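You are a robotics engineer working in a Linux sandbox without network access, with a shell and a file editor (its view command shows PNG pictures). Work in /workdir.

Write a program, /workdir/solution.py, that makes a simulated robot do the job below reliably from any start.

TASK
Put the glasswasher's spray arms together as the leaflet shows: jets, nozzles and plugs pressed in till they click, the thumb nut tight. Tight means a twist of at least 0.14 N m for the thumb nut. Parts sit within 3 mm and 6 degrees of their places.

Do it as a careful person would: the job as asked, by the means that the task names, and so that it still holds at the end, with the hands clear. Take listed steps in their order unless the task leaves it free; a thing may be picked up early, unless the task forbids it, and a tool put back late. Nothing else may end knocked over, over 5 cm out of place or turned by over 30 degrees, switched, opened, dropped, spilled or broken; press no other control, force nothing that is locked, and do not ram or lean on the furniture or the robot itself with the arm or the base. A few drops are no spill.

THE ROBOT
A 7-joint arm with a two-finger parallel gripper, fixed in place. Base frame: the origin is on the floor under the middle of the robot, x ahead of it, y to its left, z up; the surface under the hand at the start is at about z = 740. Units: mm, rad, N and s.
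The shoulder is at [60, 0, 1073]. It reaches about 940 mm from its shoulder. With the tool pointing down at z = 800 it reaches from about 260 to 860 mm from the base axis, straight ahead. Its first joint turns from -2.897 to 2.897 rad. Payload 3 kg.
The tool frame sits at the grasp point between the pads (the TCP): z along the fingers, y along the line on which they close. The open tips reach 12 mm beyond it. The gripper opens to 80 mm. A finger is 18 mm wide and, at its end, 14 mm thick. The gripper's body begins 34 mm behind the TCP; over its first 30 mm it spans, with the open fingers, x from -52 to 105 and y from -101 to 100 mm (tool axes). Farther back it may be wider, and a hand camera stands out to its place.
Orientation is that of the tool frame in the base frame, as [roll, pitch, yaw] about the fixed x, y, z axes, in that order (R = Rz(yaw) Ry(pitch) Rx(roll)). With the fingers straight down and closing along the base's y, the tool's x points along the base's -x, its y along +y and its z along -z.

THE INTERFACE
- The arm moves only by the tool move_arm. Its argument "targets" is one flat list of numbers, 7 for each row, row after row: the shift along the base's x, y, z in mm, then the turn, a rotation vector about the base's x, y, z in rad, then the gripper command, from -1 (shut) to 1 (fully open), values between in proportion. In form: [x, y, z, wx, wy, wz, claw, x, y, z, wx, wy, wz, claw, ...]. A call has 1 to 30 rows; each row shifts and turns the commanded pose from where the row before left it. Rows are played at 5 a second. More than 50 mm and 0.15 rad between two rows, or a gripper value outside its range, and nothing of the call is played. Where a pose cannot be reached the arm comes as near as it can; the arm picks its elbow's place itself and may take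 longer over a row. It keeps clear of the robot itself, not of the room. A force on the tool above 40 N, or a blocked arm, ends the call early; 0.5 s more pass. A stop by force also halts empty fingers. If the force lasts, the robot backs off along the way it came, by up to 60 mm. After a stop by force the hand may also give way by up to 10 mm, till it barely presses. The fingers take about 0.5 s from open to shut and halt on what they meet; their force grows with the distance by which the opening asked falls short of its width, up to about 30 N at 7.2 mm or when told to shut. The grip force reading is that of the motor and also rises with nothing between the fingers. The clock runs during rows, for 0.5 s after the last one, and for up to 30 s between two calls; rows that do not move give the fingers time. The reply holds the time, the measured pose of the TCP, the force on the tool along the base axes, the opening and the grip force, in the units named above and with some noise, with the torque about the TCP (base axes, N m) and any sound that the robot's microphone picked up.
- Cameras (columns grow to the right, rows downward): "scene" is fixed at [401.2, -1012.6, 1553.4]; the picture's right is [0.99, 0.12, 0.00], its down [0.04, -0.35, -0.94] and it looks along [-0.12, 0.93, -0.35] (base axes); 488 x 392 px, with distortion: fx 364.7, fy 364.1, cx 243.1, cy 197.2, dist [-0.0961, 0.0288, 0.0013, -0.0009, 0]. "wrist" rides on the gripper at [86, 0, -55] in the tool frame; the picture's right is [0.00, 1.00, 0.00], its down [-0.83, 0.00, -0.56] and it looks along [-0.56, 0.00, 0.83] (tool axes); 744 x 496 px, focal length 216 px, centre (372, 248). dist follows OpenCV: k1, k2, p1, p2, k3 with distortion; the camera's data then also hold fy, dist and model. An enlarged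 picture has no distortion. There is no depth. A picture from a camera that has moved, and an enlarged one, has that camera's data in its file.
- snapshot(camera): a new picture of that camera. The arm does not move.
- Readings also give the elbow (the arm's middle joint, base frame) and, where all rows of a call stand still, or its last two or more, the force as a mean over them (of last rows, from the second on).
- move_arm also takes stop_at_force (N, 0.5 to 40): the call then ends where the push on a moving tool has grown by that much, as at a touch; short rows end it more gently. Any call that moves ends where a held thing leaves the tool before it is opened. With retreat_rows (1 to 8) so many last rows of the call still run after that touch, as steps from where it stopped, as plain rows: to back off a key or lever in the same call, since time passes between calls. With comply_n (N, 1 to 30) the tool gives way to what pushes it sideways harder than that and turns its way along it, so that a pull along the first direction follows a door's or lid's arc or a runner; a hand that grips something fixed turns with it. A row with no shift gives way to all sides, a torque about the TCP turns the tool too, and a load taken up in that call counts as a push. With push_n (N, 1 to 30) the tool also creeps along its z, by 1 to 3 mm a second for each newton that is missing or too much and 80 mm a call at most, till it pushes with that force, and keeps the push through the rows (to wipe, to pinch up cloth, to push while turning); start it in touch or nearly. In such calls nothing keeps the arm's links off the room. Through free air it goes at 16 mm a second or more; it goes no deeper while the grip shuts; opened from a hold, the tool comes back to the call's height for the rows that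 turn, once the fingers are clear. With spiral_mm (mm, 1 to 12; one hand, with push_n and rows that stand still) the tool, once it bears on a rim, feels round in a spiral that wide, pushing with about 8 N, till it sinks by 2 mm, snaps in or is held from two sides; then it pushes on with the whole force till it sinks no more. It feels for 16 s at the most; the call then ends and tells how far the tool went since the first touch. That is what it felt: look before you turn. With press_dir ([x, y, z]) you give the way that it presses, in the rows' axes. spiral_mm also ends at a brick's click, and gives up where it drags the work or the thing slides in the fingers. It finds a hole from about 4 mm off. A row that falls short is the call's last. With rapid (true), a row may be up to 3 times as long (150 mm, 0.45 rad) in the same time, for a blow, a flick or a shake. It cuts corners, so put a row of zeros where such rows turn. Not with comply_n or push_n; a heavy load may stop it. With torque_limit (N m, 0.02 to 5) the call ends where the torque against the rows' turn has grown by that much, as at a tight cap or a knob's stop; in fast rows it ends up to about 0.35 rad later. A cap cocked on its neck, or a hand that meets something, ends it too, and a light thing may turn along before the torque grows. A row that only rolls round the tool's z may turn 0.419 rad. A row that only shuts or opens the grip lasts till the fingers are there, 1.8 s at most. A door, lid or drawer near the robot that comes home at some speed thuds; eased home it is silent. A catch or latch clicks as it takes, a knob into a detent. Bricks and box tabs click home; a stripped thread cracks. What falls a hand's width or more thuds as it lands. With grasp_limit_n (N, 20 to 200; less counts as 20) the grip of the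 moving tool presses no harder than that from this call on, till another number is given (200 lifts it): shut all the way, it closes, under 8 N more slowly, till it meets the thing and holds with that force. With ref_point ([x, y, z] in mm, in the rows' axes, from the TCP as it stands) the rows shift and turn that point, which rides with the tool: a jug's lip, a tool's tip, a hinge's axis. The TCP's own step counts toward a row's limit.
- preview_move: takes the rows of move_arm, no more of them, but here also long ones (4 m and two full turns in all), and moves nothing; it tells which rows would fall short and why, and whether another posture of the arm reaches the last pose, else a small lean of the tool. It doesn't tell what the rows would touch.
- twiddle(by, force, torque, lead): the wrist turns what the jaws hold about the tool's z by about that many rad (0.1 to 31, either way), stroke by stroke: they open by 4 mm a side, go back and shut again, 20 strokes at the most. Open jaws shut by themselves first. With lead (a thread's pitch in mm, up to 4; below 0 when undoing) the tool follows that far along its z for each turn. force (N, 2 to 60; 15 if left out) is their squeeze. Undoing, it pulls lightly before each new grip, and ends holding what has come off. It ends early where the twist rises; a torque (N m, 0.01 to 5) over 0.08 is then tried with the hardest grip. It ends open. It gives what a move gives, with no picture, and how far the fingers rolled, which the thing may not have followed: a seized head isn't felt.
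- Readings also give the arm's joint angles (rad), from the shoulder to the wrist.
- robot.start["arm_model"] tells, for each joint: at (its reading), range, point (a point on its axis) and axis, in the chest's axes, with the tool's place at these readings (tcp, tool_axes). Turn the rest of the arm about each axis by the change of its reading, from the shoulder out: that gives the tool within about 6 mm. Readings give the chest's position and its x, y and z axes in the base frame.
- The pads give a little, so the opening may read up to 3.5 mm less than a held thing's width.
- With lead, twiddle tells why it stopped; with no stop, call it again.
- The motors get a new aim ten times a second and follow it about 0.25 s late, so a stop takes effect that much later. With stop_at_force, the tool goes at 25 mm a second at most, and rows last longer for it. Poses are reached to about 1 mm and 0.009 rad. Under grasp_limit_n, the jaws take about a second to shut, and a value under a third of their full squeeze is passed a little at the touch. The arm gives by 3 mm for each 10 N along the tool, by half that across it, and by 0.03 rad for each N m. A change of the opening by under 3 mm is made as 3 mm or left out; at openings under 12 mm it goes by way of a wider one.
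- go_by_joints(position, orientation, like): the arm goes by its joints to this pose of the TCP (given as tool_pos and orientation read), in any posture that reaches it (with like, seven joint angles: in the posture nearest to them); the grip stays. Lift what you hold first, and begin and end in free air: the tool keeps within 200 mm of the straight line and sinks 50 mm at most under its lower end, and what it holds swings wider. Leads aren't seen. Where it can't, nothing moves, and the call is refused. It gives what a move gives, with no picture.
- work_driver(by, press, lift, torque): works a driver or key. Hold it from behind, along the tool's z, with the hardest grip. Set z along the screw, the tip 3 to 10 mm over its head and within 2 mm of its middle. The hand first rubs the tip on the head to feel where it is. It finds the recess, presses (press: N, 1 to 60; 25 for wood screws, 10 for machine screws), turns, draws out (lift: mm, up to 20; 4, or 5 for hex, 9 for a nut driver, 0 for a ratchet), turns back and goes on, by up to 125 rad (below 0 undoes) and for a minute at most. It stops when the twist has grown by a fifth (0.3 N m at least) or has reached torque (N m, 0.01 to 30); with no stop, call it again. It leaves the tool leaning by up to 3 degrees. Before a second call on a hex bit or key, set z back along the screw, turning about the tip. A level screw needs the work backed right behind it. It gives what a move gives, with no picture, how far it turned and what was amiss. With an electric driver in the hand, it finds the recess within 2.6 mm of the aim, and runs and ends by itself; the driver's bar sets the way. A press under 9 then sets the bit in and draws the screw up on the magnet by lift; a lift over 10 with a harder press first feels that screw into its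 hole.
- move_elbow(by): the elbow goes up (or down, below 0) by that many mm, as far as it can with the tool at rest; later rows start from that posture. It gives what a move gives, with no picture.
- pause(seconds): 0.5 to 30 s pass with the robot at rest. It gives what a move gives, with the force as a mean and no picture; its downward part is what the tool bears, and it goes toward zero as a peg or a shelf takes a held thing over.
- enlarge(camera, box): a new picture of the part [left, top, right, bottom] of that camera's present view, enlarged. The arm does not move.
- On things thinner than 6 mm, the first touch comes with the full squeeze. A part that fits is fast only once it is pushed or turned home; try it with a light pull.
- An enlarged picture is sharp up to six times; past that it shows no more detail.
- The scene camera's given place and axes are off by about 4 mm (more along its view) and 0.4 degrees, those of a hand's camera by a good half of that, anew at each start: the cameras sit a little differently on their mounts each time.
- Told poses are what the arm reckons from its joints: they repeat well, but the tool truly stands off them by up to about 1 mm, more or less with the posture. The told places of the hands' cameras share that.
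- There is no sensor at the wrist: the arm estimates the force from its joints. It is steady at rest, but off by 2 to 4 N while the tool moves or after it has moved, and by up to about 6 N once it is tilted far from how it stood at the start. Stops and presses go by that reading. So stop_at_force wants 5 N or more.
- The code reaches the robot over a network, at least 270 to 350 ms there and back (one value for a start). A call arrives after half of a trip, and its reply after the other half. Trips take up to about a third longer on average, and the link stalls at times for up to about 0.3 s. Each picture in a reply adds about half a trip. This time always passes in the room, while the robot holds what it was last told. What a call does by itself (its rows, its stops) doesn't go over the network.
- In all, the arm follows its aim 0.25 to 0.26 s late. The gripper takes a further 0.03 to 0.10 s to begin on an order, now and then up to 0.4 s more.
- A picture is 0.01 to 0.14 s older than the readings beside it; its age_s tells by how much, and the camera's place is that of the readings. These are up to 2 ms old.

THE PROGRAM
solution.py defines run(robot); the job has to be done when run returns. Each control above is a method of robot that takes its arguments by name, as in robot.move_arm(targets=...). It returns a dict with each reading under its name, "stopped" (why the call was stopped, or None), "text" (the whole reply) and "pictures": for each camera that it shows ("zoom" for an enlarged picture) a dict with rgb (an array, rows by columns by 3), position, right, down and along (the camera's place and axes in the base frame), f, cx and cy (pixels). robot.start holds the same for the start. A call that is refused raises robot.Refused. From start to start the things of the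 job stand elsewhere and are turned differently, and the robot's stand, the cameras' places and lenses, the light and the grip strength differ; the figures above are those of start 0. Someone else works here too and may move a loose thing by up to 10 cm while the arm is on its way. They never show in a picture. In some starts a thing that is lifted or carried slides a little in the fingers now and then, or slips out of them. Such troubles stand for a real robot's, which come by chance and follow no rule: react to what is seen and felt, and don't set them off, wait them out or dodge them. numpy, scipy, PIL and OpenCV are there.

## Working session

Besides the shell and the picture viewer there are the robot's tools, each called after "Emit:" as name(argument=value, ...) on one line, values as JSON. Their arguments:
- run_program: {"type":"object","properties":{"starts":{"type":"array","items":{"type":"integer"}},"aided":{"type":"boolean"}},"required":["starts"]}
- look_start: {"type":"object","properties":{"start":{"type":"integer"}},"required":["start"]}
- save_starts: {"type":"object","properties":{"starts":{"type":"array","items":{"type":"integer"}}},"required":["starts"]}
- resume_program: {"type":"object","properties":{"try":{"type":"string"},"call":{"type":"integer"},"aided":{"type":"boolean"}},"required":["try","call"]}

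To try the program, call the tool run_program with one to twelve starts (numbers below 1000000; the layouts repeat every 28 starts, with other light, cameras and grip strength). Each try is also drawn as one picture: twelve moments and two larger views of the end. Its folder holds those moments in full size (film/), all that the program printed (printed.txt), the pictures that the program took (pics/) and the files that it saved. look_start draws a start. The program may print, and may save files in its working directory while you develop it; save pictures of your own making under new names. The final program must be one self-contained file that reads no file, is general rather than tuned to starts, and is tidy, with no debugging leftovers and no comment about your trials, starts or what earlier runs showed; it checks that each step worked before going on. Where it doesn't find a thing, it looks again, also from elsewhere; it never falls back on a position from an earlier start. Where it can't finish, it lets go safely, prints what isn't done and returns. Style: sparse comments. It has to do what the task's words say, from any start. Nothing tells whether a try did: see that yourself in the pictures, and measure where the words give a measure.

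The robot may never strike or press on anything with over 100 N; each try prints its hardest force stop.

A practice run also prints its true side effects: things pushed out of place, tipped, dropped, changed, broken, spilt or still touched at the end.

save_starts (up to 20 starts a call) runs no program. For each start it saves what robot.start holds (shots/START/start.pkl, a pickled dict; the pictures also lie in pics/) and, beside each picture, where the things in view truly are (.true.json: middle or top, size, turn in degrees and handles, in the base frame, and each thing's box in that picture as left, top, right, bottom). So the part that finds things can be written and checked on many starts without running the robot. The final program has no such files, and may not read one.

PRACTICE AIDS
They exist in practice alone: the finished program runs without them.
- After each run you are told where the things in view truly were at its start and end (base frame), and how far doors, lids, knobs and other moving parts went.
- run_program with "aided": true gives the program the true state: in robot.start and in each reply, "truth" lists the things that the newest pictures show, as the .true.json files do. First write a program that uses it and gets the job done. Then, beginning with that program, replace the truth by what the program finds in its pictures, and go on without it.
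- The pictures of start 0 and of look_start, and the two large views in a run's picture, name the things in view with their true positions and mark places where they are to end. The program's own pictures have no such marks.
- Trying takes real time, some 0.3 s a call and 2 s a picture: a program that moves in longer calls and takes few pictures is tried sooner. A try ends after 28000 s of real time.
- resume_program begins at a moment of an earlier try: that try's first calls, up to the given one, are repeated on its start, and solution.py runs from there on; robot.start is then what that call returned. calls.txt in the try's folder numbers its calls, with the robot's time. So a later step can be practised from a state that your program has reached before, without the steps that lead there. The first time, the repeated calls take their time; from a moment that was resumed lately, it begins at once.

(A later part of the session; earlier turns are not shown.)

```bash
cd /workdir; cat src/30_view.py src/40_shape.py src/45_parts.py
```

```text
class Lens:
    """What is learned about the wrist camera: its colour cast and its mounting error."""

    def __init__(self):
        self.gain = np.ones(3, np.float32)
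        self.error = np.zeros(6)


class View:
    """A wrist picture with its calibrated geometry and its colour maps."""

    def __init__(self, picture, lens):
        self.lens, self.raw, self.maps = lens, np.asarray(picture["rgb"]), {}
        told = np.column_stack([picture["right"], picture["down"], picture["along"]])
        self.told = np.array(picture["position"], float), Rotation.from_matrix(told).as_matrix()
        self.f, self.centre = picture["f"], np.array([picture["cx"], picture["cy"]]) - 0.5
        self.size = np.array(self.raw.shape[1::-1])
        self.blocked = np.zeros(self.raw.shape[:2], np.uint8)
        self.mount(lens.error)

    def mount(self, error):
        self.eye = self.told[0] + self.told[1] @ error[3:]
        self.axes = self.told[1] @ rot(error[:3] / 200)

    def depth(self, points):
        return (points - self.eye) @ self.axes[:, 2]

    def project(self, points):
        local = (points - self.eye) @ self.axes
        return self.centre + self.f * local[..., :2] / np.maximum(local[..., 2:], 1.0)

    def sees(self, points):
        uv = self.project(points)
        inside = ((uv > 2) & (uv < self.size - 3)).all(-1)
        cell = np.clip(uv, 0, self.size - 1).astype(int)
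        return inside & (self.blocked[cell[..., 1], cell[..., 0]] == 0)

    def hide(self, things, margin):
        for thing in things:
            for corners in self.project(thing.corners(margin)).reshape(-1, 8, 2):
                cv2.fillConvexPoly(self.blocked, cv2.convexHull(np.clip(corners, -30000, 30000).astype(np.int32)), 1)

    def map(self, name):
        if name not in self.maps:
            if name == "rgb":
                gain = self.lens.gain
                self.maps[name] = cv2.GaussianBlur(np.minimum(self.raw * gain, 255 * gain.min()), (0, 0), 0.8)
            elif name == "free":
                self.maps[name] = (self.blocked == 0).astype(np.float32)
            else:
                self.maps[name] = COLOUR_MAPS[name](*np.moveaxis(self.map("rgb"), -1, 0)).astype(np.float32)
        return self.maps[name]

    def sample(self, name, uv):
        flat = np.reshape(uv, (-1, 2)).T[::-1]
        image = np.atleast_3d(self.map(name))
        values = [ndimage.map_coordinates(image[..., k], flat, order=1, mode="nearest") for k in range(image.shape[2])]
        return np.stack(values, -1).reshape(uv.shape[:-1] + (-1,))

    def flatten(self, name, grid, z):
        """The named map as it lies on the level plane z."""
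        plane = np.column_stack([grid.step * grid.axes[:, 0], grid.step * grid.axes[:, 1],
                                 at_height(grid.corner, z) - self.eye])
        inner = np.array([[self.f, 0, self.centre[0]], [0, self.f, self.centre[1]], [0, 0, 1]])
        flat = cv2.warpPerspective(self.map(name), inner @ self.axes.T @ plane, grid.shape[::-1],
                                   flags=cv2.INTER_LINEAR | cv2.WARP_INVERSE_MAP)
        along = self.axes[:, 2] @ plane
        behind = along[0] * np.arange(grid.shape[1]) + along[1] * np.arange(grid.shape[0])[:, None] + along[2] < 1
        flat[behind] = 0
        return flat


class Grid:
    """A level raster round a middle, for flattened pictures."""

    def __init__(self, middle, half, step, yaw=0.0):
        half = np.broadcast_to(half, 2)
        self.step, self.axes, self.yaw = step, rot_z(yaw), yaw
        self.corner = at_height(middle, 0) - self.axes[:, :2] @ half
        self.shape = tuple(int(2 * h / step) + 1 for h in half[::-1])

    def world(self, cell, z):
        return self.corner + self.step * np.asarray(cell, float) @ self.axes[:, :2].T + np.multiply.outer(z, UP)

    def cell(self, points):
        return (points - self.corner) @ self.axes[:, :2] / self.step


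def ramp(x, low, high):
    return np.clip((x - low) / (high - low), 0, 1)


COLOUR_MAPS = {
    "grey": lambda r, g, b: (r + g + b) / 3,
    "white": lambda r, g, b: ramp(np.minimum(np.minimum(r, g), b), 0.55, 0.85),
    "black": lambda r, g, b: ramp(np.maximum(np.maximum(r, g), b), 0.85, 0.6) * ramp(np.ptp([r, g, b], axis=0) / (g + 0.2), 0.22, 0.12),
    "green": lambda r, g, b: ramp((g - r) / (g + 0.1), 0.12, 0.28) * ramp((g - b) / (g + 0.1), 0.0, 0.1),
    "blue": lambda r, g, b: np.maximum(b - np.maximum(r, g), 0) * 3,
    "red": lambda r, g, b: np.maximum(r - g - np.abs(g - b) - 0.03, 0) * 2,
    "yellow": lambda r, g, b: np.maximum(np.minimum(r, g) - b - 0.2 * np.maximum(r - g, 0) - 0.03, 0) * 2.5,
}


class Shape:
    """A rigid form as rounded blocks (for contact and hiding) and edge elements (for seeing)."""

    def __init__(self, spacing=3.0):
        self.spacing, self.colour, self.profile = spacing, None, None
        self.blocks = np.zeros((0, 7))
        self.edges = np.zeros((0, 4, 3))
        self.creases = np.zeros(0, bool)

    def block(self, half, radius, low, high, at=(0, 0)):
        half = np.broadcast_to(half, 2)
        self.blocks = np.vstack([self.blocks, [*at, (low + high) / 2, *half, (high - low) / 2, radius]])
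        return self

    def _add(self, points, tangents, first, second, crease):
        rows = np.stack(np.broadcast_arrays(points, tangents, first, second), -2).reshape(-1, 4, 3)
        self.edges = np.concatenate([self.edges, rows])
        self.creases = np.r_[self.creases, np.full(len(rows), crease)]

    def _loop(self, core, radius, at):
        count = max(4, int(np.pi * radius / 2 / self.spacing + 0.5)) if radius else 0
        points, normals = [], []
        for k, signs in enumerate([(1, 1), (-1, 1), (-1, -1), (1, -1)]):
            corner = np.r_[np.multiply(core, signs) + at, 0]
            arc = heading((k + (np.arange(count) + 0.5) / max(count, 1)) * np.pi / 2)
            out, length = heading((k + 1) * np.pi / 2), 2 * core[k % 2]
            steps = int(length / self.spacing + 0.5)
            run = np.outer((np.arange(steps) + 0.5) * length / max(steps, 1), np.cross(UP, out))
            points += [corner + radius * arc, corner + radius * out + run]
            normals += [arc, np.tile(out, (steps, 1))]
        return np.vstack(points), np.vstack(normals)

    def sweep(self, profile, core=(0, 0), creases=(), at=(0, 0)):
        """Edges of a (radius, height) profile, bottom to top, swept round a rectangle or a point."""
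        profile = np.array(profile, float)
        steps = unit(np.diff(profile, axis=0))
        faces = np.vstack([[0, -1], steps[:, ::-1] * [1, -1], [0, 1]])
        for k, (radius, height) in enumerate(profile):
            a, b = faces[k], faces[k + 1]
            if a[0] * b[1] - a[1] * b[0] > 1e-6:
                points, out = self._loop(core, radius, at)
                self._add(points + height * UP, np.cross(UP, out), a[0] * out + a[1] * UP,
                          b[0] * out + b[1] * UP, k in creases)
        if not any(core):
            angles = np.arange(48) * np.pi / 24
            out = heading(angles)
            for start, end, step, face in zip(profile, profile[1:], steps, faces[1:]):
                count = int(norm(end - start) / self.spacing + 0.5) if step[1] > 0.5 else 0
                for radius, height in start + np.outer((np.arange(count) + 0.5) / max(count, 1), end - start):
                    sides = [face[0] * heading(angles + d) + face[1] * UP for d in (-np.pi / 48, np.pi / 48)]
                    self._add(radius * out + height * UP + np.r_[at, 0], step[0] * out + step[1] * UP, *sides, False)
        return self

    def hole(self, radius, height, core=(0, 0), at=(0, 0)):
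        points, out = self._loop(core, radius, at)
        self._add(points + height * UP, np.cross(UP, out), UP, -out, True)
        return self

    def keep(self, wanted):
        chosen = wanted(self.edges[:, 0])
        self.edges, self.creases = self.edges[chosen], self.creases[chosen]
        return self


class Thing:
    """A shape at a pose."""

    def __init__(self, shape, pos, R=None):
        self.shape, self.pos = shape, np.array(pos, float)
        self.R = np.eye(3) if R is None else np.array(R)
        self.support, self.views = 0.0, []

    @property
    def axis(self):
        return self.R[:, 2]

    @property
    def yaw(self):
        return bearing(self.R[:, 0])

    def world(self, local):
        return self.pos + np.asarray(local, float) @ self.R.T

    def local(self, points):
        return (points - self.pos) @ self.R

    def moved(self, pos, R):
        return Thing(self.shape, pos + R @ self.pos, R @ self.R)

    def copy(self):
        return Thing(self.shape, self.pos, self.R)

    def corners(self, margin=0.0):
        signs = np.array([[x, y, z] for x in (-1, 1) for y in (-1, 1) for z in (-1, 1)])
        blocks = self.shape.blocks[:, None]
        return self.world(blocks[..., :3] + signs * (blocks[..., 3:6] + margin)).reshape(-1, 3)

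    def distance(self, points):
        local = self.local(points).astype(np.float32)
        best = np.full(local.shape[:-1], np.inf, np.float32)
        for x, y, z, hx, hy, hz, radius in self.shape.blocks.tolist():
            dx, dy = np.abs(local[..., 0] - x) - (hx - radius), np.abs(local[..., 1] - y) - (hy - radius)
            side = np.hypot(np.maximum(dx, 0), np.maximum(dy, 0)) + np.minimum(np.maximum(dx, dy), 0) - radius
            dz = np.abs(local[..., 2] - z) - hz
            best = np.minimum(best, np.hypot(np.maximum(side, 0), np.maximum(dz, 0))
                              + np.minimum(np.maximum(side, dz), 0))
        return best


def merged(parts):
    """One shape from things that stand square to its axes."""
    shape = Shape()
    for part in parts:
        blocks, edges = part.shape.blocks.copy(), part.shape.edges @ part.R.T
        blocks[:, :3], blocks[:, 3:6] = part.world(blocks[:, :3]), blocks[:, 3:6] @ np.abs(part.R.T)
        edges[:, 0] += part.pos
        shape.blocks, shape.edges = np.vstack([shape.blocks, blocks]), np.concatenate([shape.edges, edges])
        shape.creases = np.r_[shape.creases, part.shape.creases]
    return shape


def distance_to(things, points, cap):
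    """Signed distance from each point to the nearest thing, up to cap."""
    flat = points.reshape(-1, 3)
    best = np.full(len(flat), cap, np.float32)
    low, high = flat.min(0, initial=1e9), flat.max(0, initial=-1e9)
    for thing in things:
        corners = thing.corners()
        start, end = corners.min(0) - cap, corners.max(0) + cap
        if (start < high).all() and (end > low).all():
            near = np.flatnonzero(flat[:, 2] < end[2])
            near = near[((flat[near] > start) & (flat[near] < end)).all(1)]
            best[near] = np.minimum(best[near], thing.distance(flat[near]))
    return best.reshape(points.shape[:-1])


def skin(blocks, spacing):
    """Points over the surface of rounded blocks."""
    found = []
    for *middle, hx, hy, hz, radius in blocks:
        half = np.array([hx, hy, hz])
        lines = [np.linspace(-h, h, int(np.ceil(2 * h / spacing)) + 1) for h in half]
        points = np.stack(np.meshgrid(*lines), -1).reshape(-1, 3)
        points = points[(np.abs(points) > half - 1e-6).any(1)]
        core = np.clip(points[:, :2], radius - half[:2], half[:2] - radius)
        out = points[:, :2] - core
        points[:, :2] = core + unit(out) * np.minimum(norm(out), radius)[:, None]
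        found.append(points + middle)
    return np.vstack(found)


TABLE_Z, TRAY_Z, RACK_Z = 739.3, 743.3, 757.3
STEM = 9.0


def push_fit(name, colour, radius, height, bevel, top, stem, tip, orifice):
    """A jet, plug or nozzle: the origin is at its shoulder, z runs toward its head."""
    shape = Shape(2.5).sweep([(radius, 0), (radius, height - bevel), (top, height)])
    shape.block(radius, radius, 0, height - bevel).block(top, top, 0, height)
    shape.block(stem, stem, 2 - STEM, 1).block(tip, tip, -STEM, 1)
    shape.profile = [(0, -STEM), (tip, -STEM), (stem, 2 - STEM), (stem, 0), (radius, 0), (radius, height - bevel),
                     (top, height), (0, height)]
    shape.name, shape.radius, shape.low, shape.high, shape.band = name, radius, -STEM, height, (0, height - bevel)
    shape.colour, shape.orifice = colour, orifice
    return shape


def ring(name, colour, radius, height, bore):
    shape = Shape(2.0).block(radius, radius, 0, height).sweep([(radius, 0), (radius, height)], creases=[1])
    if bore:
        shape.hole(bore, height)
    shape.name, shape.radius, shape.low, shape.high, shape.band = name, radius, 0.0, height, (0, height)
    shape.colour, shape.bore = colour, bore
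    return shape


JET = push_fit("wash jet", "blue", 10.5, 16, 3, 8.2, 6, 4.3, 3.3)
PLUG = push_fit("end plug", "red", 12, 15, 2.2, 10, 8, 6.5, 0)
NOZZLE = push_fit("rinse nozzle", "yellow", 8.5, 18, 3, 6.1, 4, 2.5, 1.9)
BUSH = ring("bearing bush", "white", 20, 12, 7.4)
SPACER = ring("arm spacer", "black", 22, 20, 15.9)
WASHER = ring("thrust washer", "yellow", 17, 10, 7.4)
NUT = ring("thumb nut", "black", 17, 21, 0)

WASH_ARM = Shape().block((156, 18), 13, 0, 20).block(11, 1, 0, 54).block(9, 0, 0, 56)
WASH_ARM.sweep([(2, 20), (2, 54), (0, 56)], (9, 9), [2]).keep(lambda p: p[:, 2] > 30).hole(0, 56, (7.4, 7.4))
WASH_ARM.sweep([(13, 0), (13, 20)], (143, 5), [1])
WASH_ARM.name, WASH_ARM.deck = "wash arm", 20.0
WASH_ARM.holes = {x * s: 8.3 if x > 120 else 6.3 for x in (40, 73, 106, 139) for s in (-1, 1)}
RINSE_ARM = Shape().block((142, 11), 6, 0, 17).block(20, 6, 0, 18)
RINSE_ARM.sweep([(6, 0), (6, 17)], (136, 5), [1]).keep(lambda p: np.abs(p[:, 0]) > 21)
RINSE_ARM.sweep([(6, 0), (6, 18)], (14, 14), [1]).keep(lambda p: (np.abs(p[:, 1]) > 11.5) | (np.abs(p[:, 0]) > 21))
RINSE_ARM.hole(0, 18, (11.4, 11.4))
RINSE_ARM.name, RINSE_ARM.deck = "rinse arm", 17.0
RINSE_ARM.holes = {x * s: 4.3 for x in (65, 125) for s in (-1, 1)}
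for spray_arm in (WASH_ARM, RINSE_ARM):
    for along, size in spray_arm.holes.items():
        spray_arm.hole(size, spray_arm.deck, at=(along, 0))

HUB = Shape().block(70, 70, 0, 12).block(22, 22, 0, 36).block(7, 7, 0, 116).block(4, 4, 0, 132)
HUB.sweep([(70, 0), (70, 12), (25, 14), (21, 36)], creases=[1, 3]).hole(25, 14)
HUB.sweep([(7, 36), (7, 114.5), (5, 116)], creases=[1]).sweep([(3.7, 117), (3.7, 131), (3, 132)])
HUB.name = "hub"
SPINDLE_TIP = 132.0
STACK = {BUSH: 36.0, WASH_ARM: 48.0, SPACER: 68.0, RINSE_ARM: 88.0, WASHER: 106.0, NUT: 116.0}
KIT = {WASH_ARM: 1, RINSE_ARM: 1, BUSH: 1, SPACER: 1, WASHER: 1, NUT: 1, JET: 6, PLUG: 2, NOZZLE: 4}
ARMS = (WASH_ARM, RINSE_ARM)

TRAY = Shape(5.0).block((125, 170), 16, 0, 4).sweep([(16, 0), (16, 10.5)], (109, 154))
for sign in (-1, 1):
    TRAY.block((113, 1.6), 0, 0, 11, (0, sign * 168.4)).block((1.6, 158), 0, 0, 11, (sign * 123.4, 0))
    TRAY.block(4.5, 4.5, 0, 11, (sign * 118.5, 163.5)).block(4.5, 4.5, 0, 11, (sign * 118.5, -163.5))
RACK = Shape().block((100, 65), 8, -14, 0).sweep([(8, -0.1), (8, 0)], (92, 57)).keep(lambda p: p[:, 2] > -0.05)
RACK.holes = np.array([[50.0 * column - 75, 45 * row - 45, 0] for column in range(4) for row in range(3)])
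for x, y, _ in RACK.holes:
    RACK.hole(6.8 if x < 0 else 8.8 if y > 0 else 4.8, 0, at=(x, y))
RACK_IN_TRAY = np.array([0.0, -80.0, RACK_Z - TABLE_Z])
LEAFLET = Shape(8.0).block((215, 160), 0, -30, 0, (0, 155))
LEAFLET_LEAN = 0.55
TABLE = Thing(Shape().block(3000, 0, -100, 0), [0, 0, TABLE_Z])


def fingers(opening):
    shape = Shape()
    for side in (-1, 1):
        for inner, outer, half, low, high in ((0, 14.3, 9, -6, 12), (0, 19, 10, -13, -6), (2, 24.5, 10.5, -34, -13)):
            shape.block((half, (outer - inner) / 2), 0, low, high, (0, side * (opening / 2 + (inner + outer) / 2)))
    return shape


HAND = Shape().block((21, 101), 6, -50, -34).block((31, 102), 10, -105, -50).block((14, 30), 0, -82, -44, (-38, 0))
HAND.block((25, 14), 0, -105, -72, (55, 0))
HAND_FRONT = Shape().block((19, 400), 0, -60, -37)
HAND_SKIN = np.vstack([skin(HAND.blocks, 11.0), CAMERA_AT + skin([[0, 0, -12.5, 14, 13, 12.5, 0]], 7.0) @ CAMERA_AXES.T])
```

```bash
cd /workdir; cat src/60_hand.py src/75_plan.py
```

```text
class GiveUp(Exception):
    """A step that cannot be finished."""


class Retry(Exception):
    """An attempt that failed and may be made afresh."""


def slack(things, probes, p, R, cap):
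    """Free room round points that ride with the tool, at each pose."""
    return distance_to(things, p[:, None] + probes @ R.transpose(0, 2, 1), cap).min(1)


def arm_slack(things, arm, q):
    p, R, joints, _ = arm.forward(q)
    wrist, elbow = joints[:, 5], joints[:, 3]
    balls = [p - depth * R[:, :, 2] for depth in (135, 180, 225)] + [wrist + k * (elbow - wrist) for k in (0, 0.25, 0.5)]
    return (distance_to(things, np.stack(balls, 1), 120.0) - [52, 54, 62, 75, 72, 72]).min(1)


class Hand:
    """The robot's moves and pictures, in poses of the base frame."""

    def __init__(self, robot):
        self.robot, self.arm, self.lens = robot, Kinematics(robot.start), Lens()
        self.claw, self.load = 1.0, None
        self.read(robot.start)

    def read(self, reply):
        self.pos = np.array(reply["tool_pos"], float)
        self.R = Rotation.from_euler("xyz", reply["orientation"]).as_matrix()
        self.q, self.force = np.array(reply["joint angles"], float), np.array(reply["force"], float)
        self.width, self.stopped, self.text = reply["width"], reply["stopped"], reply["text"]

    def play(self, shifts, turns=None, **options):
        turns = np.zeros((len(shifts), 3)) if turns is None else turns
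        rows = np.column_stack([shifts, turns, np.full(len(shifts), self.claw)])
        self.read(self.robot.move_arm(targets=rows.ravel().tolist(), **options))

    def line(self, goal, R=None, step=45.0, **options):
        shift, turn = goal - self.pos, np.zeros(3) if R is None else rotvec(R @ self.R.T)
        count = int(np.clip(np.ceil(max(norm(shift) / step, norm(turn) / 0.14)), 1, 30))
        self.play(np.tile(shift / count, (count, 1)), np.tile(turn / count, (count, 1)), **options)

    def feel_to(self, goal, R=None, step=5.0, force=9.0):
        """A slow move that ends at a touch; tells whether it got there."""
        self.line(goal, R, step, stop_at_force=force)
        return norm(goal - self.pos) < 1.5

    def rise(self, height):
        self.line(self.pos + height * UP, step=20.0)

    def aim_claw(self, opening):
        self.claw = float(np.clip(opening / 40 - 1, -1, 1))

    def grip(self, opening):
        self.aim_claw(opening)
        self.play(np.zeros((1, 3)))

    def holds(self):
        return self.claw == -1 and self.width > 8

    def body(self):
        return Thing(fingers(self.width), self.pos, self.R)

    def room(self, things, q):
        """The least free room of arm, hand and load at each posture."""
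        p, R = self.arm.forward(q)[:2]
        tips = skin(fingers(max(self.width, 40 * self.claw + 40)).blocks, 9.0)
        rooms = [slack(things, probes, p, R, 30.0) for probes in (tips, HAND_SKIN)]
        if self.load:
            rooms.append(slack(things, self.load.world(skin(self.load.shape.blocks, 9.0)), p, R, 30.0))
        return np.min([*rooms, arm_slack(things, self.arm, q), self.arm.own_room(q) + 30], 0)

    def swing(self, q):
        """Goes by the joints to a posture, in legs short enough to keep near the straight line."""
        start = self.q
        for legs in range(1, 6):
            marks = np.linspace(start, q[0], 8 * legs + 1)
            path = self.arm.forward(marks)[0]
            chords = np.linspace(path[:-1:8], path[8::8], 8, endpoint=False, axis=1).reshape(-1, 3)
            floor = np.repeat(np.minimum(path[:-1:8, 2], path[8::8, 2]), 8)
            if norm(chords - path[:-1]).max() < 150 and (floor - path[:-1, 2]).max() < 35:
                break
        for mark in marks[8::8]:
            p, R = (x[0] for x in self.arm.forward(mark)[:2])
            try:
                self.read(self.robot.go_by_joints(position=p.tolist(), like=mark.tolist(),
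                                                  orientation=Rotation.from_matrix(R).as_euler("xyz").tolist()))
            except self.robot.Refused:
                raise Retry("no way for the arm") from None
            if self.stopped:
                raise Retry("stopped on the way")

    def travel(self, things, p, R, like=None):
        """Goes to a pose in free air, over whatever lies between."""
        goal, reached = self.arm.postures(p[None], R[None]) if like is None else self.arm.solve(p[None], R[None], like)
        if not reached[0]:
            raise Retry("pose out of reach")
        ends, frames, seeds = np.array([self.pos, p]), np.array([self.R, R]), np.array([self.q, goal[0]])
        for height in (0, *np.arange(ends[:, 2].min() + 20, 1260, 25)):
            tops = np.column_stack([ends[:, :2], np.maximum(ends[:, 2], height)])
            q, reached = self.arm.solve(tops, frames, seeds, 10)
            marks = int(np.abs(q[1] - q[0]).max() / 0.06 + norm(p - self.pos) / 20) + 3
            if reached.all() and self.room(things, np.linspace(*q, marks)).min() > 16:
                break
        else:
            raise Retry("no free way")
        if tops[0, 2] > self.pos[2]:
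            self.rise(tops[0, 2] - self.pos[2])
        self.swing(q[1:])
        if tops[1, 2] > p[2] + 60:
            self.line(p + 50 * UP, R, 12.0)
        if tops[1, 2] > p[2] and not self.feel_to(p, R, force=12.0) and norm(p - self.pos) > 5:
            raise Retry("stopped on the way down")

    def look(self, points=None):
        """A picture of the whole view, or enlarged round the points."""
        if points is None:
            picture = self.robot.snapshot(camera="wrist")["pictures"]["wrist"]
        else:
            local = ((points - self.pos) @ self.R - CAMERA_AT) @ CAMERA_AXES
            uv = np.clip([372, 248] + 216 * local[:, :2] / np.maximum(local[:, 2:], 10), 0, [744, 430])
            half = np.clip(np.max(np.ptp(uv, axis=0) / [3, 2]) + 3, 41.5, 248) * np.array([1.5, 1])
            middle = np.clip((uv.min(0) + uv.max(0)) / 2, half, [744, 496] - half)
            picture = self.robot.enlarge(camera="wrist", box=np.r_[middle - half, middle + half].tolist())["pictures"]["zoom"]
        view = View(picture, self.lens)
        view.hide([self.body(), Thing(HAND_FRONT, self.pos, self.R)], 1.2)
        return view


def sight_pose(target, yaw, slant, distance):
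    """The tool pose from which the camera sees the target, slant rad off the vertical toward yaw."""
    R = tool_frame(yaw, 0.3 - slant)
    return target - distance * (heading(yaw) * np.sin(slant) - UP * np.cos(slant)) - R @ CAMERA_AT, R


SPINS = rot_z(np.radians(np.arange(0, 360, 12)))
HALF_TURNS = rot_z(np.array([0, np.pi]))
HOVER = 65.0
TILTS = np.radians([0, 12, -12, 24, -24, 33, 39, -33, 45, -39, -45, 52, -52, 60, -60, 68, 76, 84, 90])


def side_grip(shape, tilt, cost, spread=9):
    """The ways to pinch a round part's side with the hand at one tilt to its axis."""
    turn, (low, high) = tool_frame(0.0, tilt), shape.band
    spots = np.array([[x, 0, z] for x in np.arange(-spread, spread + 1, 3.0) for z in np.arange(-1, 15.1, 1.5)])
    line = spots[:, None] + np.linspace(-0.5, 0.5, 31)[:, None] * (high - low) * turn[2]
    touch = ((np.abs(line[..., 0]) < 7.8) & (line[..., 2] < 11)).mean(1) * (high - low)
    costs = ramp(touch, 11, 4) ** 2 + 0.025 * np.abs(spots[:, 0]) + 0.004 * spots[:, 2]
    return SimpleNamespace(turn=turn, places=((low + high) / 2 * UP - spots @ turn.T)[touch > 4], costs=costs[touch > 4],
                           width=2 * shape.radius, cost=cost, spins=SPINS, skew=np.eye(3))


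def end_grip(shape, sign, skew):
    """The ways to pinch a part end to end, the jaws skewed to its axis."""
    turn = np.array([[0.0, 0, 1], [sign, 0, 0], [0, sign, 0]])
    spots = np.array([[x, 0, z] for x in np.arange(-7.5, 7.6, 1.5) for z in np.arange(5, 12.1, 1.4)])
    costs = ramp(spots[:, 2], 8, 12) ** 2 + ramp(np.abs(spots[:, 0]), 2, 9) ** 2
    return SimpleNamespace(turn=turn, places=(shape.low + shape.high) / 2 * UP - spots @ turn.T, costs=costs,
                           width=shape.high - shape.low, cost=0.5 + 2 * abs(skew), spins=SPINS, skew=rot_z(skew))


def bar_grip(yaw, tilt, heights, width):
    return SimpleNamespace(turn=tool_frame(yaw, tilt), places=np.outer(heights, UP), costs=0.1 * np.arange(len(heights)),
                           width=width, cost=2 * abs(tilt), spins=HALF_TURNS, skew=np.eye(3))


def fitting_grips(shape):
    """Grips with which a thing can be put in its place, the handiest first."""
    if shape is WASH_ARM:
        return [bar_grip(yaw, tilt, (55, 57), 22.0) for tilt in (0, -0.2, 0.3) for yaw in (np.pi / 2, 0)]
    if shape is RINSE_ARM:
        return [bar_grip(0, tilt, (15.5, 17.5), 40.0) for tilt in (0, -0.2, 0.3)]
    if shape is NUT:
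        return [side_grip(shape, 0.0, 0.0, 0)]
    return [side_grip(shape, tilt, 0.7 * abs(tilt) + 0.15 * (tilt < 0)) for tilt in TILTS]


def moving_grips(shape):
    """Grips with which a part can be laid aside."""
    grips = [side_grip(shape, tilt, 0.0) for tilt in np.radians(np.arange(-180, 180, 7.5))]
    skews = (0, 0.1, -0.1, 0.2, -0.2, 0.3, -0.3) if shape.profile else ()
    return grips + [end_grip(shape, sign, skew) for skew in skews for sign in (1, -1)]


def rate(arm, things, origins, frames, turn, places, width, margin=6.0):
    """The cost of the hand's pose for each place of a grip and each frame of the thing, and the postures."""
    R, p = frames @ turn, origins + (frames @ places.T).transpose(2, 0, 1)
    crowd, strain, q = np.zeros(p.shape[:2]), np.zeros(len(R)), np.zeros((len(R), 7))
    crowd[:, (R[:, 2, 2] > 0.05) | (np.abs(R[:, 2, 1]) > 0.3)] = np.inf

    def check(probes, rise, least, ample):
        k, s = np.nonzero(np.isfinite(crowd))
        room = slack(things, probes, p[k, s] + rise * UP, R[s], ample)
        crowd[k, s] = np.maximum(crowd[k, s], np.where(room < least, np.inf, 1.5 * ramp(room, ample, least) ** 2))

    wide, shut = fingers(width + margin).blocks, fingers(width).blocks
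    if not np.isfinite(crowd).any():
        return crowd, q
    check(skin(wide, 30.0), 0, 0.7, 3.0)
    check(HAND_SKIN[::9], 0, 3.0, 12.0)
    live = np.flatnonzero(np.isfinite(crowd).any(0))
    if len(live):
        middle = p[:, live].mean(0)
        q[live], reached = arm.postures(middle, R[live])
        above, lifted = arm.solve(middle + HOVER * UP, R[live], q[live], 10)
        limit, poise = np.minimum(arm.ease(q[live]), arm.ease(above))
        room = arm_slack(things, arm, q[live])
        strain[live] = (ramp(limit, 0.4, 0.08) ** 2 + 1.5 * ramp(poise, 0.16, 0.04) ** 2 + ramp(room, 40, 8) ** 2
                        + 0.3 * (1 + R[live, 2, 2]) + 2 * np.abs(R[live, 2, 1]) + 0.02 * np.abs(q[live, 6]))
        crowd[:, live[~(reached & lifted & (limit > 0.07) & (poise > 0.035) & (room > 6))]] = np.inf
    check(skin(wide, 3.5), 0, 0.7, 3.0)
    check(skin(shut[[0, 3]], 3.5), 0, 0.7, 3.0)
    check(HAND_SKIN, 0, 3.0, 12.0)
    for rise in (8, 20, 40):
        check(skin(wide, 6.0), rise, 0.7, 3.0)
    for rise in (35, 70):
        check(HAND_SKIN[::2], rise, 3.0, 12.0)
    return crowd + strain, q


def goal_set(origins, frames, costs, lifts):
    """Poses in which a thing may be let go, from one of several heights above them."""
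    count = len(frames)
    return SimpleNamespace(origins=np.broadcast_to(origins, (count, 3)), frames=np.array(frames),
                           costs=np.broadcast_to(costs, count), lifts=lifts)


def plan_move(arm, things, part, grips, goals, bound=np.inf):
    """The cheapest way to take a thing and bring it to one of the goals, or None."""
    best, own = None, part.R if part.shape in ARMS else frame_about(part.axis) @ rot_z(np.pi / 2)
    for grip in grips:
        if grip.cost + 0.3 > bound:
            continue
        frames = own @ grip.spins
        centre = (part.shape.low + part.shape.high) / 2 * UP if part.shape.profile else 0 * UP
        skew = grip.turn @ grip.skew @ grip.turn.T
        places = centre + (grip.places - centre) @ skew.T
        take, take_q = rate(arm, things, part.pos, frames, skew @ grip.turn, places, grip.width)
        so_far = grip.cost + grip.costs + take.min(1)
        chosen = [k for k in np.argsort(so_far)[:10] if so_far[k] < bound]
        for lift, lift_cost in goals.lifts:
            chosen = [k for k in chosen if so_far[k] + lift_cost + goals.costs.min() < bound]
            if not chosen:
                break
            put, put_q = rate(arm, things, goals.origins + lift * UP, goals.frames, grip.turn, grip.places[chosen], grip.width)
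            total = so_far[chosen, None] + put + goals.costs + lift_cost
            row, goal = np.unravel_index(total.argmin(), total.shape)
            if total[row, goal] < bound:
                k, bound = chosen[row], total[row, goal]
                spin = take[k].argmin()
                local = part.R.T @ frames[spin]
                best = SimpleNamespace(cost=bound, part=part, width=grip.width, goal=goal, lift=lift,
                                       take_at=local @ places[k], take_turn=local @ skew @ grip.turn, take_q=take_q[spin],
                                       held=Thing(part.shape, -grip.places[k] @ grip.turn, grip.turn.T),
                                       target=Thing(part.shape, goals.origins[goal], goals.frames[goal]), put_q=put_q[goal])
    return best
```

```bash
cd /workdir; cat src/90_job.py
```

```text
PUSH_FIT_LIFTS = ((1.0, 0.0), (3.0, 0.15), (4.5, 0.45))
RING_LIFTS = ((0.7, 0.0), (5.0, 0.15), (11.0, 0.35), (22.0, 0.9), (35.0, 1.6), (52.0, 2.4))
NUT_PITCH, NUT_TORQUE = 1.25, 0.22


def seats(shape):
    """The places of a kind of part, in the frame of the hub with the wash arm along x."""
    if shape in STACK:
        return [Thing(shape, STACK[shape] * UP, rot_z(np.pi / 2 * (shape is RINSE_ARM)))]
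    bar = seats(RINSE_ARM if shape is NOZZLE else WASH_ARM)[0]
    stem = shape.profile[2][0]
    return [Thing(shape, bar.world([along, 0, bar.shape.deck])) for along, size in bar.shape.holes.items()
            if 0 < size - stem < 1]


class Job:
    """The handling of the parts, one after another."""

    def __init__(self, robot):
        self.hand = Hand(robot)
        self.bench = Bench(self.hand)

    # Choosing

    def wash_arm_turns(self):
        """Ways to lay the wash arm, dearer where holes would be hard to reach or loose parts covered."""
        bench, yaws = self.bench, np.radians(np.arange(0, 360, 10))
        spots = bench.stand.pos + np.stack([heading(yaws + k * np.pi / 2) * (125 if k % 2 else 139) for k in range(4)], 1)
        radius = norm((spots - bench.foot)[..., :2])
        costs = (2 * ramp(radius, 700, 820) ** 2 + ramp(radius, 430, 330) ** 2).sum(1)
        costs += ramp(distance_to(bench.fixtures, spots + 90 * UP, 130), 85, 30).sum(1)
        for thing in (thing for thing in bench.loose if thing.shape not in ARMS):
            along, across = np.abs(np.einsum("kij,i->jk", rot_z(yaws), thing.pos - bench.stand.pos)[:2])
            costs += 2 * ramp(np.hypot(np.maximum(along - 156, 0), across), 110, 35) ** 2
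            if thing.shape in (NOZZLE, WASHER, NUT):
                costs += ramp(np.hypot(np.maximum(across - 142, 0), along), 110, 35) ** 2
        return rot_z(yaws), costs - costs.min()

    def goals(self, shape, free):
        stand = self.bench.stand
        if shape is WASH_ARM:
            return goal_set(stand.world(free[0].pos), *self.wash_arm_turns(), ((1.0, 0.0), (3.5, 0.2)))
        spins = HALF_TURNS if shape is RINSE_ARM else SPINS
        origins = np.repeat([stand.world(seat.pos) for seat in free], len(spins), 0)
        frames = np.concatenate([rot_z(stand.yaw + seat.yaw) @ spins for seat in free])
        lifts = PUSH_FIT_LIFTS if shape.profile else RING_LIFTS[:1 if shape is NUT else None]
        return goal_set(origins, frames, 0.002 * norm((origins - stand.pos)[:, :2]), lifts)

    def free_spots(self, part):
        """The roomiest places on the trays and between them, as points on the ground."""
        bench = self.bench
        corners = np.vstack([tray.world([[x, y, 0] for x in (-95, 95) for y in (-140, 140)]) for tray in bench.trays])
        outline = cv2.convexHull(corners[:, :2].astype(np.float32))
        grid = Grid(corners.mean(0), 520, 20.0)
        points = grid.world(np.argwhere(np.ones(grid.shape)), TABLE_Z)
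        points = points[[cv2.pointPolygonTest(outline, tuple(point[:2]), False) > 0 for point in points]]
        points[distance_to(bench.trays, points + 2 * UP, 1.0) < 0, 2] = TRAY_Z
        rims = np.min([np.abs((np.abs(tray.local(points)[:, :2]) - [125, 170]).max(1)) for tray in bench.trays], 0)
        others = [thing for thing in bench.things(part, TABLE) if thing.shape is not TRAY]
        room = np.min([distance_to(others, points + rise * UP, 150.0) for rise in (8, 55, 95)], 0)
        scores = np.minimum(np.minimum(room, 45 + rims), 110) - 0.15 * np.abs(norm((points - bench.foot)[:, :2]) - 560)
        scores[(rims < 35) | (room < 35)] = -np.inf
        spots = []
        while len(spots) < 3 and np.isfinite(scores.max()):
            spots.append(points[scores.argmax()])
            scores[norm(points - spots[-1]) < 70] = -np.inf
        return spots

    def plan_aside(self, part, goals=None):
        """A plan to lay a part where it is easier to take."""
        shape, arm, things = part.shape, self.hand.arm, self.bench.things(part)
        leans = np.radians([90, 97, 104, 110, 82] if shape.profile else [0])
        yaws = np.radians(np.arange(0, 360, 30))
        for spot in self.free_spots(part):
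            rests = [Thing(shape, spot + (shape.radius * UP if shape.profile else 0), rot_z(yaw) @ rot([0, leans[0], 0])) for yaw in yaws]
            origins, frames, costs = [], [], []
            for rest in rests:
                onward = goals and plan_move(arm, things, rest, fitting_grips(shape)[8:11] if shape.profile else fitting_grips(shape), goals)
                for lean in leans if onward or not goals else ():
                    frame = rot_z(rest.yaw if not shape.profile else bearing(rest.axis)) @ rot([0, lean, 0])
                    sink = (skin(shape.blocks, 3.0) @ frame[2]).min()
                    origins += [spot - sink * UP] * 2
                    frames += list(frame @ HALF_TURNS)
                    costs += [2.5 * abs(lean - leans[0]) + (0.5 * onward.cost if goals else 0)] * 2
            plan = frames and plan_move(arm, things, part, moving_grips(shape), goal_set(origins, frames, costs, ((0.8, 0.0), (3.0, 0.4))))
            if plan:
                plan.seat, plan.ground = None, spot[2]
                return plan
        return None

    def choose(self, shape, free):
        """The best next move toward getting one more part of this shape into a free seat."""
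        bench, goals, best = self.bench, self.goals(shape, free), None
        if not any(thing.shape is shape for thing in bench.loose):
            bench.search(shape)
        parts = sorted((thing for thing in bench.loose if thing.shape is shape), key=lambda thing: -thing.axis[2])
        if not parts:
            raise Retry(f"no {shape.name} was found")
        for part in parts:
            if not best or best.cost > 1.2:
                best = plan_move(self.hand.arm, bench.things(part), part, fitting_grips(shape), goals,
                                 best.cost if best else np.inf) or best
        if best:
            best.seat = min(free, key=lambda seat: norm(bench.stand.world(seat.pos) - best.target.pos))
        if shape not in ARMS and (not best or best.cost > 4.0 and shape.profile):
            for part in [best.part] if best else parts:
                aside = self.plan_aside(part, goals)
                if aside and (not best or aside.cost < best.cost):
                    return aside
        if best:
            return best
        for blocker in nearby([thing for thing in bench.loose if thing not in parts], parts[0].pos, 45):
            aside = blocker.shape not in ARMS and self.plan_aside(blocker)
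            if aside:
                return aside
        bench.scan(parts[0].pos, 70)
        raise Retry(f"there is no way to take the {shape.name}")

    # Taking

    def close_up(self, thing, reach):
        return self.hand.look(thing.world(skin([[0, 0, 8, reach, reach, 16, 0]], 2 * reach)))

    def take(self, plan):
        hand, bench, part = self.hand, self.bench, plan.part
        reach = 150 if part.shape in ARMS else 42

        def pose(height):
            return part.world(plan.take_at) + height * UP, part.R @ plan.take_turn

        hand.travel(bench.things(), *pose(HOVER), plan.take_q)
        bench.missed_at, views = part.pos, [self.close_up(part, reach)]
        bench.follow_rack(views, part.pos, 25)
        if part.shape.profile:
            shown = part.views + views
            rival = fit_any_way(part.shape, head_middle(part), shown, nearby(bench.things(part), part.pos))
            if rival.support > 0.85 and rival.axis @ part.axis < np.cos(0.2):
                part.pos, part.R, part.views = rival.pos, rival.R, shown
                raise Retry("the part lies otherwise")
        hand.aim_claw(plan.width + 6)
        for height in (24, 0):
            if not bench.follow_loose(part, views):
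                hand.line(*pose(HOVER), 20.0)
                bench.scan(part.pos, 150, [part.shape] if part.shape in ARMS else None)
                raise Retry("the part is not where it was")
            hand.feel_to(*pose(height), step=4.0 if height else 2.5)
            if hand.pos[2] > pose(height)[0][2] + 2.5:
                raise Retry("the fingers met something")
            if height:
                views.append(self.close_up(part, reach))
        hand.grip(0)
        if not -4.5 < hand.width - plan.width < 2:
            raise Retry("the grip missed")
        bench.loose.remove(part)
        hand.load = plan.held.copy()
        hand.line(hand.pos + 14 * UP, step=4.0)
        self.check_load()
        hand.rise(HOVER - 14)
        self.check_load()

    def check_load(self):
        if not self.hand.holds():
            raise Retry("the part slipped out")

    def carried(self):
        return self.hand.load.moved(self.hand.pos, self.hand.R)

    def follow_load(self, view):
        """Measures how the thing sits between the pads."""
        hand, best = self.hand, None
        shape, others = hand.load.shape, nearby(self.bench.things(), hand.pos, 120)
        give = np.array([2.5, 1.0, 2.5, 0.005, 0.08, 0.005])
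        window = shape.profile and Window(shape, head_middle(self.carried()), [view], others, 0.6)
        for slide in (0, 5, 10):
            trial = self.carried()
            trial.pos = trial.pos - slide * UP
            if window:
                window.fit(trial, 8, give, hand.R)
            else:
                fit(trial, [view], (4, 2.5, 1.5, 1, 0.8), give, axes=hand.R)
            best = trial if best is None or trial.support > best.support + 0.02 else best
            if best.support > (0.9 if window else 0.65):
                break
        if best.support > (0.7 if window else 0.4):
            local = Thing(shape, (best.pos - hand.pos) @ hand.R, hand.R.T @ best.R)
            hand.load, hand.load.support = local, best.support

    # Placing

    def pose_over(self, plan, target, height):
        """The tool pose that has the held thing straight above its target."""
        load, R = self.hand.load, target.R @ plan.held.R.T
        R = turn_onto(R @ load.axis, target.axis) @ R
        if load.shape in ARMS:
            R = rot_z(wrap(target.yaw - bearing(R @ load.R[:, 0]))) @ R
        return target.pos + height * UP - R @ load.pos, R

    def lay_aside(self, plan):
        hand, bench, target = self.hand, self.bench, plan.target
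        hand.travel(bench.things(), *self.pose_over(plan, target, HOVER), plan.put_q)
        self.check_load()
        if plan.width == 2 * target.shape.radius:
            self.follow_load(hand.look(self.carried().corners(10)))
        hand.feel_to(*self.pose_over(plan, target, 12))
        hand.feel_to(*self.pose_over(plan, target, plan.lift - 0.5), step=1.5, force=6.0)
        self.check_load()
        if self.carried().pos[2] > target.pos[2] + 8:
            raise Retry("the place is not free")
        self.let_go(plan.width)
        bench.missed_at = target.pos
        bench.scan(target.pos, 70)

    def let_go(self, width):
        hand = self.hand
        hand.grip(width + 6)
        hand.load = None
        hand.line(hand.pos + 20 * UP, step=7.0)
        hand.rise(35)

    def bring(self, plan):
        """Lines the held thing up over its seat and lowers it as far as it goes freely."""
        hand, bench, seat = self.hand, self.bench, plan.seat
        shape, spin = seat.shape, bench.stand.R.T @ plan.target.R
        entry = STEM if shape.profile else SPINDLE_TIP - seat.pos[2]
        reach = 48 if shape.profile else 150 if shape in ARMS else 75

        def pose(height):
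            return self.pose_over(plan, Thing(shape, bench.stand.world(seat.pos), bench.stand.R @ spin), height)

        def look():
            around = bench.stand.world(seat.pos + skin([[0, 0, 0, reach, reach, 10, 0]], 2 * reach))
            view = hand.look(np.vstack([around, self.carried().corners(6)]))
            self.follow_load(view)
            return view, self.carried()

        p, R = pose(entry + 40)
        hand.travel(bench.things(), p + (40 * R[:, 1] if shape in ARMS else 0), R, plan.put_q)
        self.check_load()
        view, load = look()
        if not bench.follow_stand([view], [load]):
            bench.find_stand()
            raise Retry("the hub was moved")
        view.hide([load], 1.0)
        hand.line(*pose(entry + 25), step=12.0)
        for attempt in range(4):
            if not hand.feel_to(*pose(entry + 5)) and hand.stopped:
                self.check_load()
            close, load = look()
            if not bench.follow_stand([view, close], [load]):
                hand.rise(40)
                bench.find_stand()
                raise Retry("the hub was moved")
            p, R = pose(entry + 5)
            if norm(p - hand.pos) > 3 or norm(rotvec(R @ hand.R.T)) > 0.06:
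                continue
            hand.line(*pose(entry + 2.5), step=2.0)
            if shape is NUT:
                hand.feel_to(*pose(entry - 4), step=1.0, force=6.0)
                return
            hand.feel_to(*pose(entry - 7), step=1.5, force=9.0)
            if self.height_over(seat) < entry - 4:
                hand.feel_to(*pose(plan.lift), step=1.5 if shape.profile else 3.0, force=9.0 if shape.profile else 15.0)
            self.check_load()
            if self.height_over(seat) < max(plan.lift + 2.5, 5.0):
                return
            hand.line(hand.pos + (entry + 5 - self.height_over(seat)) * UP, step=5.0)
        hand.rise(40)
        raise Retry("the part does not go in")

    def height_over(self, seat):
        return self.bench.stand.local(self.carried().pos)[2] - seat.pos[2]

    def seated(self, seat, allowance):
        """Whether a fresh picture shows the part in its seat."""
        bench, shape = self.bench, seat.shape
        part = bench.placed(seat)
        view = self.close_up(part, 150 if shape in ARMS else 50)
        bench.follow_stand([view], [part])
        part, others = bench.placed(seat), nearby(bench.things(), part.pos, 170)
        if shape.profile:
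            trial = Window(shape, head_middle(part), [view], others, 0.7).fit(part.copy(), 8, level(0.4, 3, 0.02, 0.02))
        else:
            trial = fit(part.copy(), [view], (4, 3, 2, 1.5, 1), level(1, 3, 0.1 if shape in ARMS else 1e-5), others)
        return trial.support > (0.7 if shape.profile else 0.4) and norm(trial.pos - part.pos) < allowance

    def press_home(self, seat):
        """Pushes a part into its hole with the shut fingertips till it clicks."""
        hand, bench, shape = self.hand, self.bench, seat.shape
        things, top = bench.things(), bench.stand.world(seat.pos) + (shape.high + 1) * UP
        options = []
        for tilt in (0, 0.15, -0.15, 0.3, -0.3, 0.5):
            turn = tool_frame(0.0, tilt)
            place = turn @ [8.0 * np.sign(tilt), 0, -12]
            costs, postures = rate(hand.arm, things, top, SPINS, turn, place[None], 0.0, 0.0)
            costs = costs[0] + 3 * abs(tilt) + 0.3 * (tilt != 0) + 0.1 * np.abs(postures - hand.q).max(1)
            options += [(cost, spin @ place, spin @ turn, q) for cost, spin, q in zip(costs, SPINS, postures)]
        cost, place, R, q = min(options, key=lambda option: option[0])
        if not np.isfinite(cost):
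            raise Retry("the part cannot be pressed")
        hand.aim_claw(0)
        hand.travel(things + [bench.placed(seat)], top + place + 30 * UP, R, q)
        if not self.seated(seat, 5.0):
            raise Retry("the part is not in its hole")
        top = bench.stand.world(seat.pos) + (shape.high + 1) * UP
        hand.feel_to(top + place + 4 * UP, R)
        rest, inward = hand.force[2], -unit(at_height(top - bench.stand.pos, 0)) * (norm(seat.pos[:2]) > 100)
        hand.line(top + place, R, step=1.5)
        for _ in range(14):
            if "snap" in hand.text or hand.stopped or hand.force[2] - rest > 30:
                break
            hand.play(np.tile(0.1 * inward - UP, (2, 1)))
        clicked = "snap" in hand.text
        hand.rise(45)
        return clicked

    def screw_down(self):
        hand = self.hand
        for _ in range(5):
            hand.read(hand.robot.twiddle(by=25, torque=NUT_TORQUE, lead=NUT_PITCH))
            if "torque asked" in hand.text:
                break
        hand.aim_claw(hand.width)
        self.let_go(hand.width - 6)
        return "torque asked"

    def mount(self, plan):
        bench, seat = self.bench, plan.seat
        self.bring(plan)
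        if seat.shape is WASH_ARM:
            bench.stand.R = rot_z(self.carried().yaw)
        bench.missed_at = bench.stand.world(seat.pos)
        if seat.shape is NUT:
            self.screw_down()
        else:
            self.let_go(plan.width)
        if seat.shape.profile:
            if not any(self.press_home(seat) for _ in range(2)):
                print(f"no click was heard from a {seat.shape.name}")
        elif not self.seated(seat, 3.0):
            print(f"the {seat.shape.name} is not seated")
        bench.add_mounted(seat)
        bench.wanted[seat.shape] -= 1

    def recover(self):
        """Gets the hand clear after a failed attempt; what it holds firmly stays in it."""
        hand = self.hand
        if hand.load and hand.holds():
            return
        if hand.load:
            self.bench.missed_at = hand.pos
        elif hand.claw == -1 and hand.width > 8:
            hand.grip(hand.width + 8)
        hand.load = None
        if hand.pos[2] < 880:
            hand.line(hand.pos + 20 * UP, step=7.0)
            hand.rise(45)

    def fit_all(self, shape):
        free, troubles, plan = seats(shape), 0, None
        while free:
            try:
                if not self.hand.load:
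                    plan = self.choose(shape, free)
                    self.take(plan)
                if plan.seat:
                    self.mount(plan)
                    free.remove(plan.seat)
                    troubles = 0
                else:
                    self.lay_aside(plan)
                    troubles += 1
            except Retry as trouble:
                troubles += 1
                self.recover()
                if troubles > 8:
                    raise GiveUp(str(trouble)) from None


def run(robot):
    job = Job(robot)
    try:
        job.bench.survey()
        for shape in (BUSH, WASH_ARM, JET, PLUG, SPACER, RINSE_ARM, NOZZLE, WASHER, NUT):
            job.fit_all(shape)
    except GiveUp as reason:
        print(f"Not finished: {reason}.")
    job.hand.rise(120)
```

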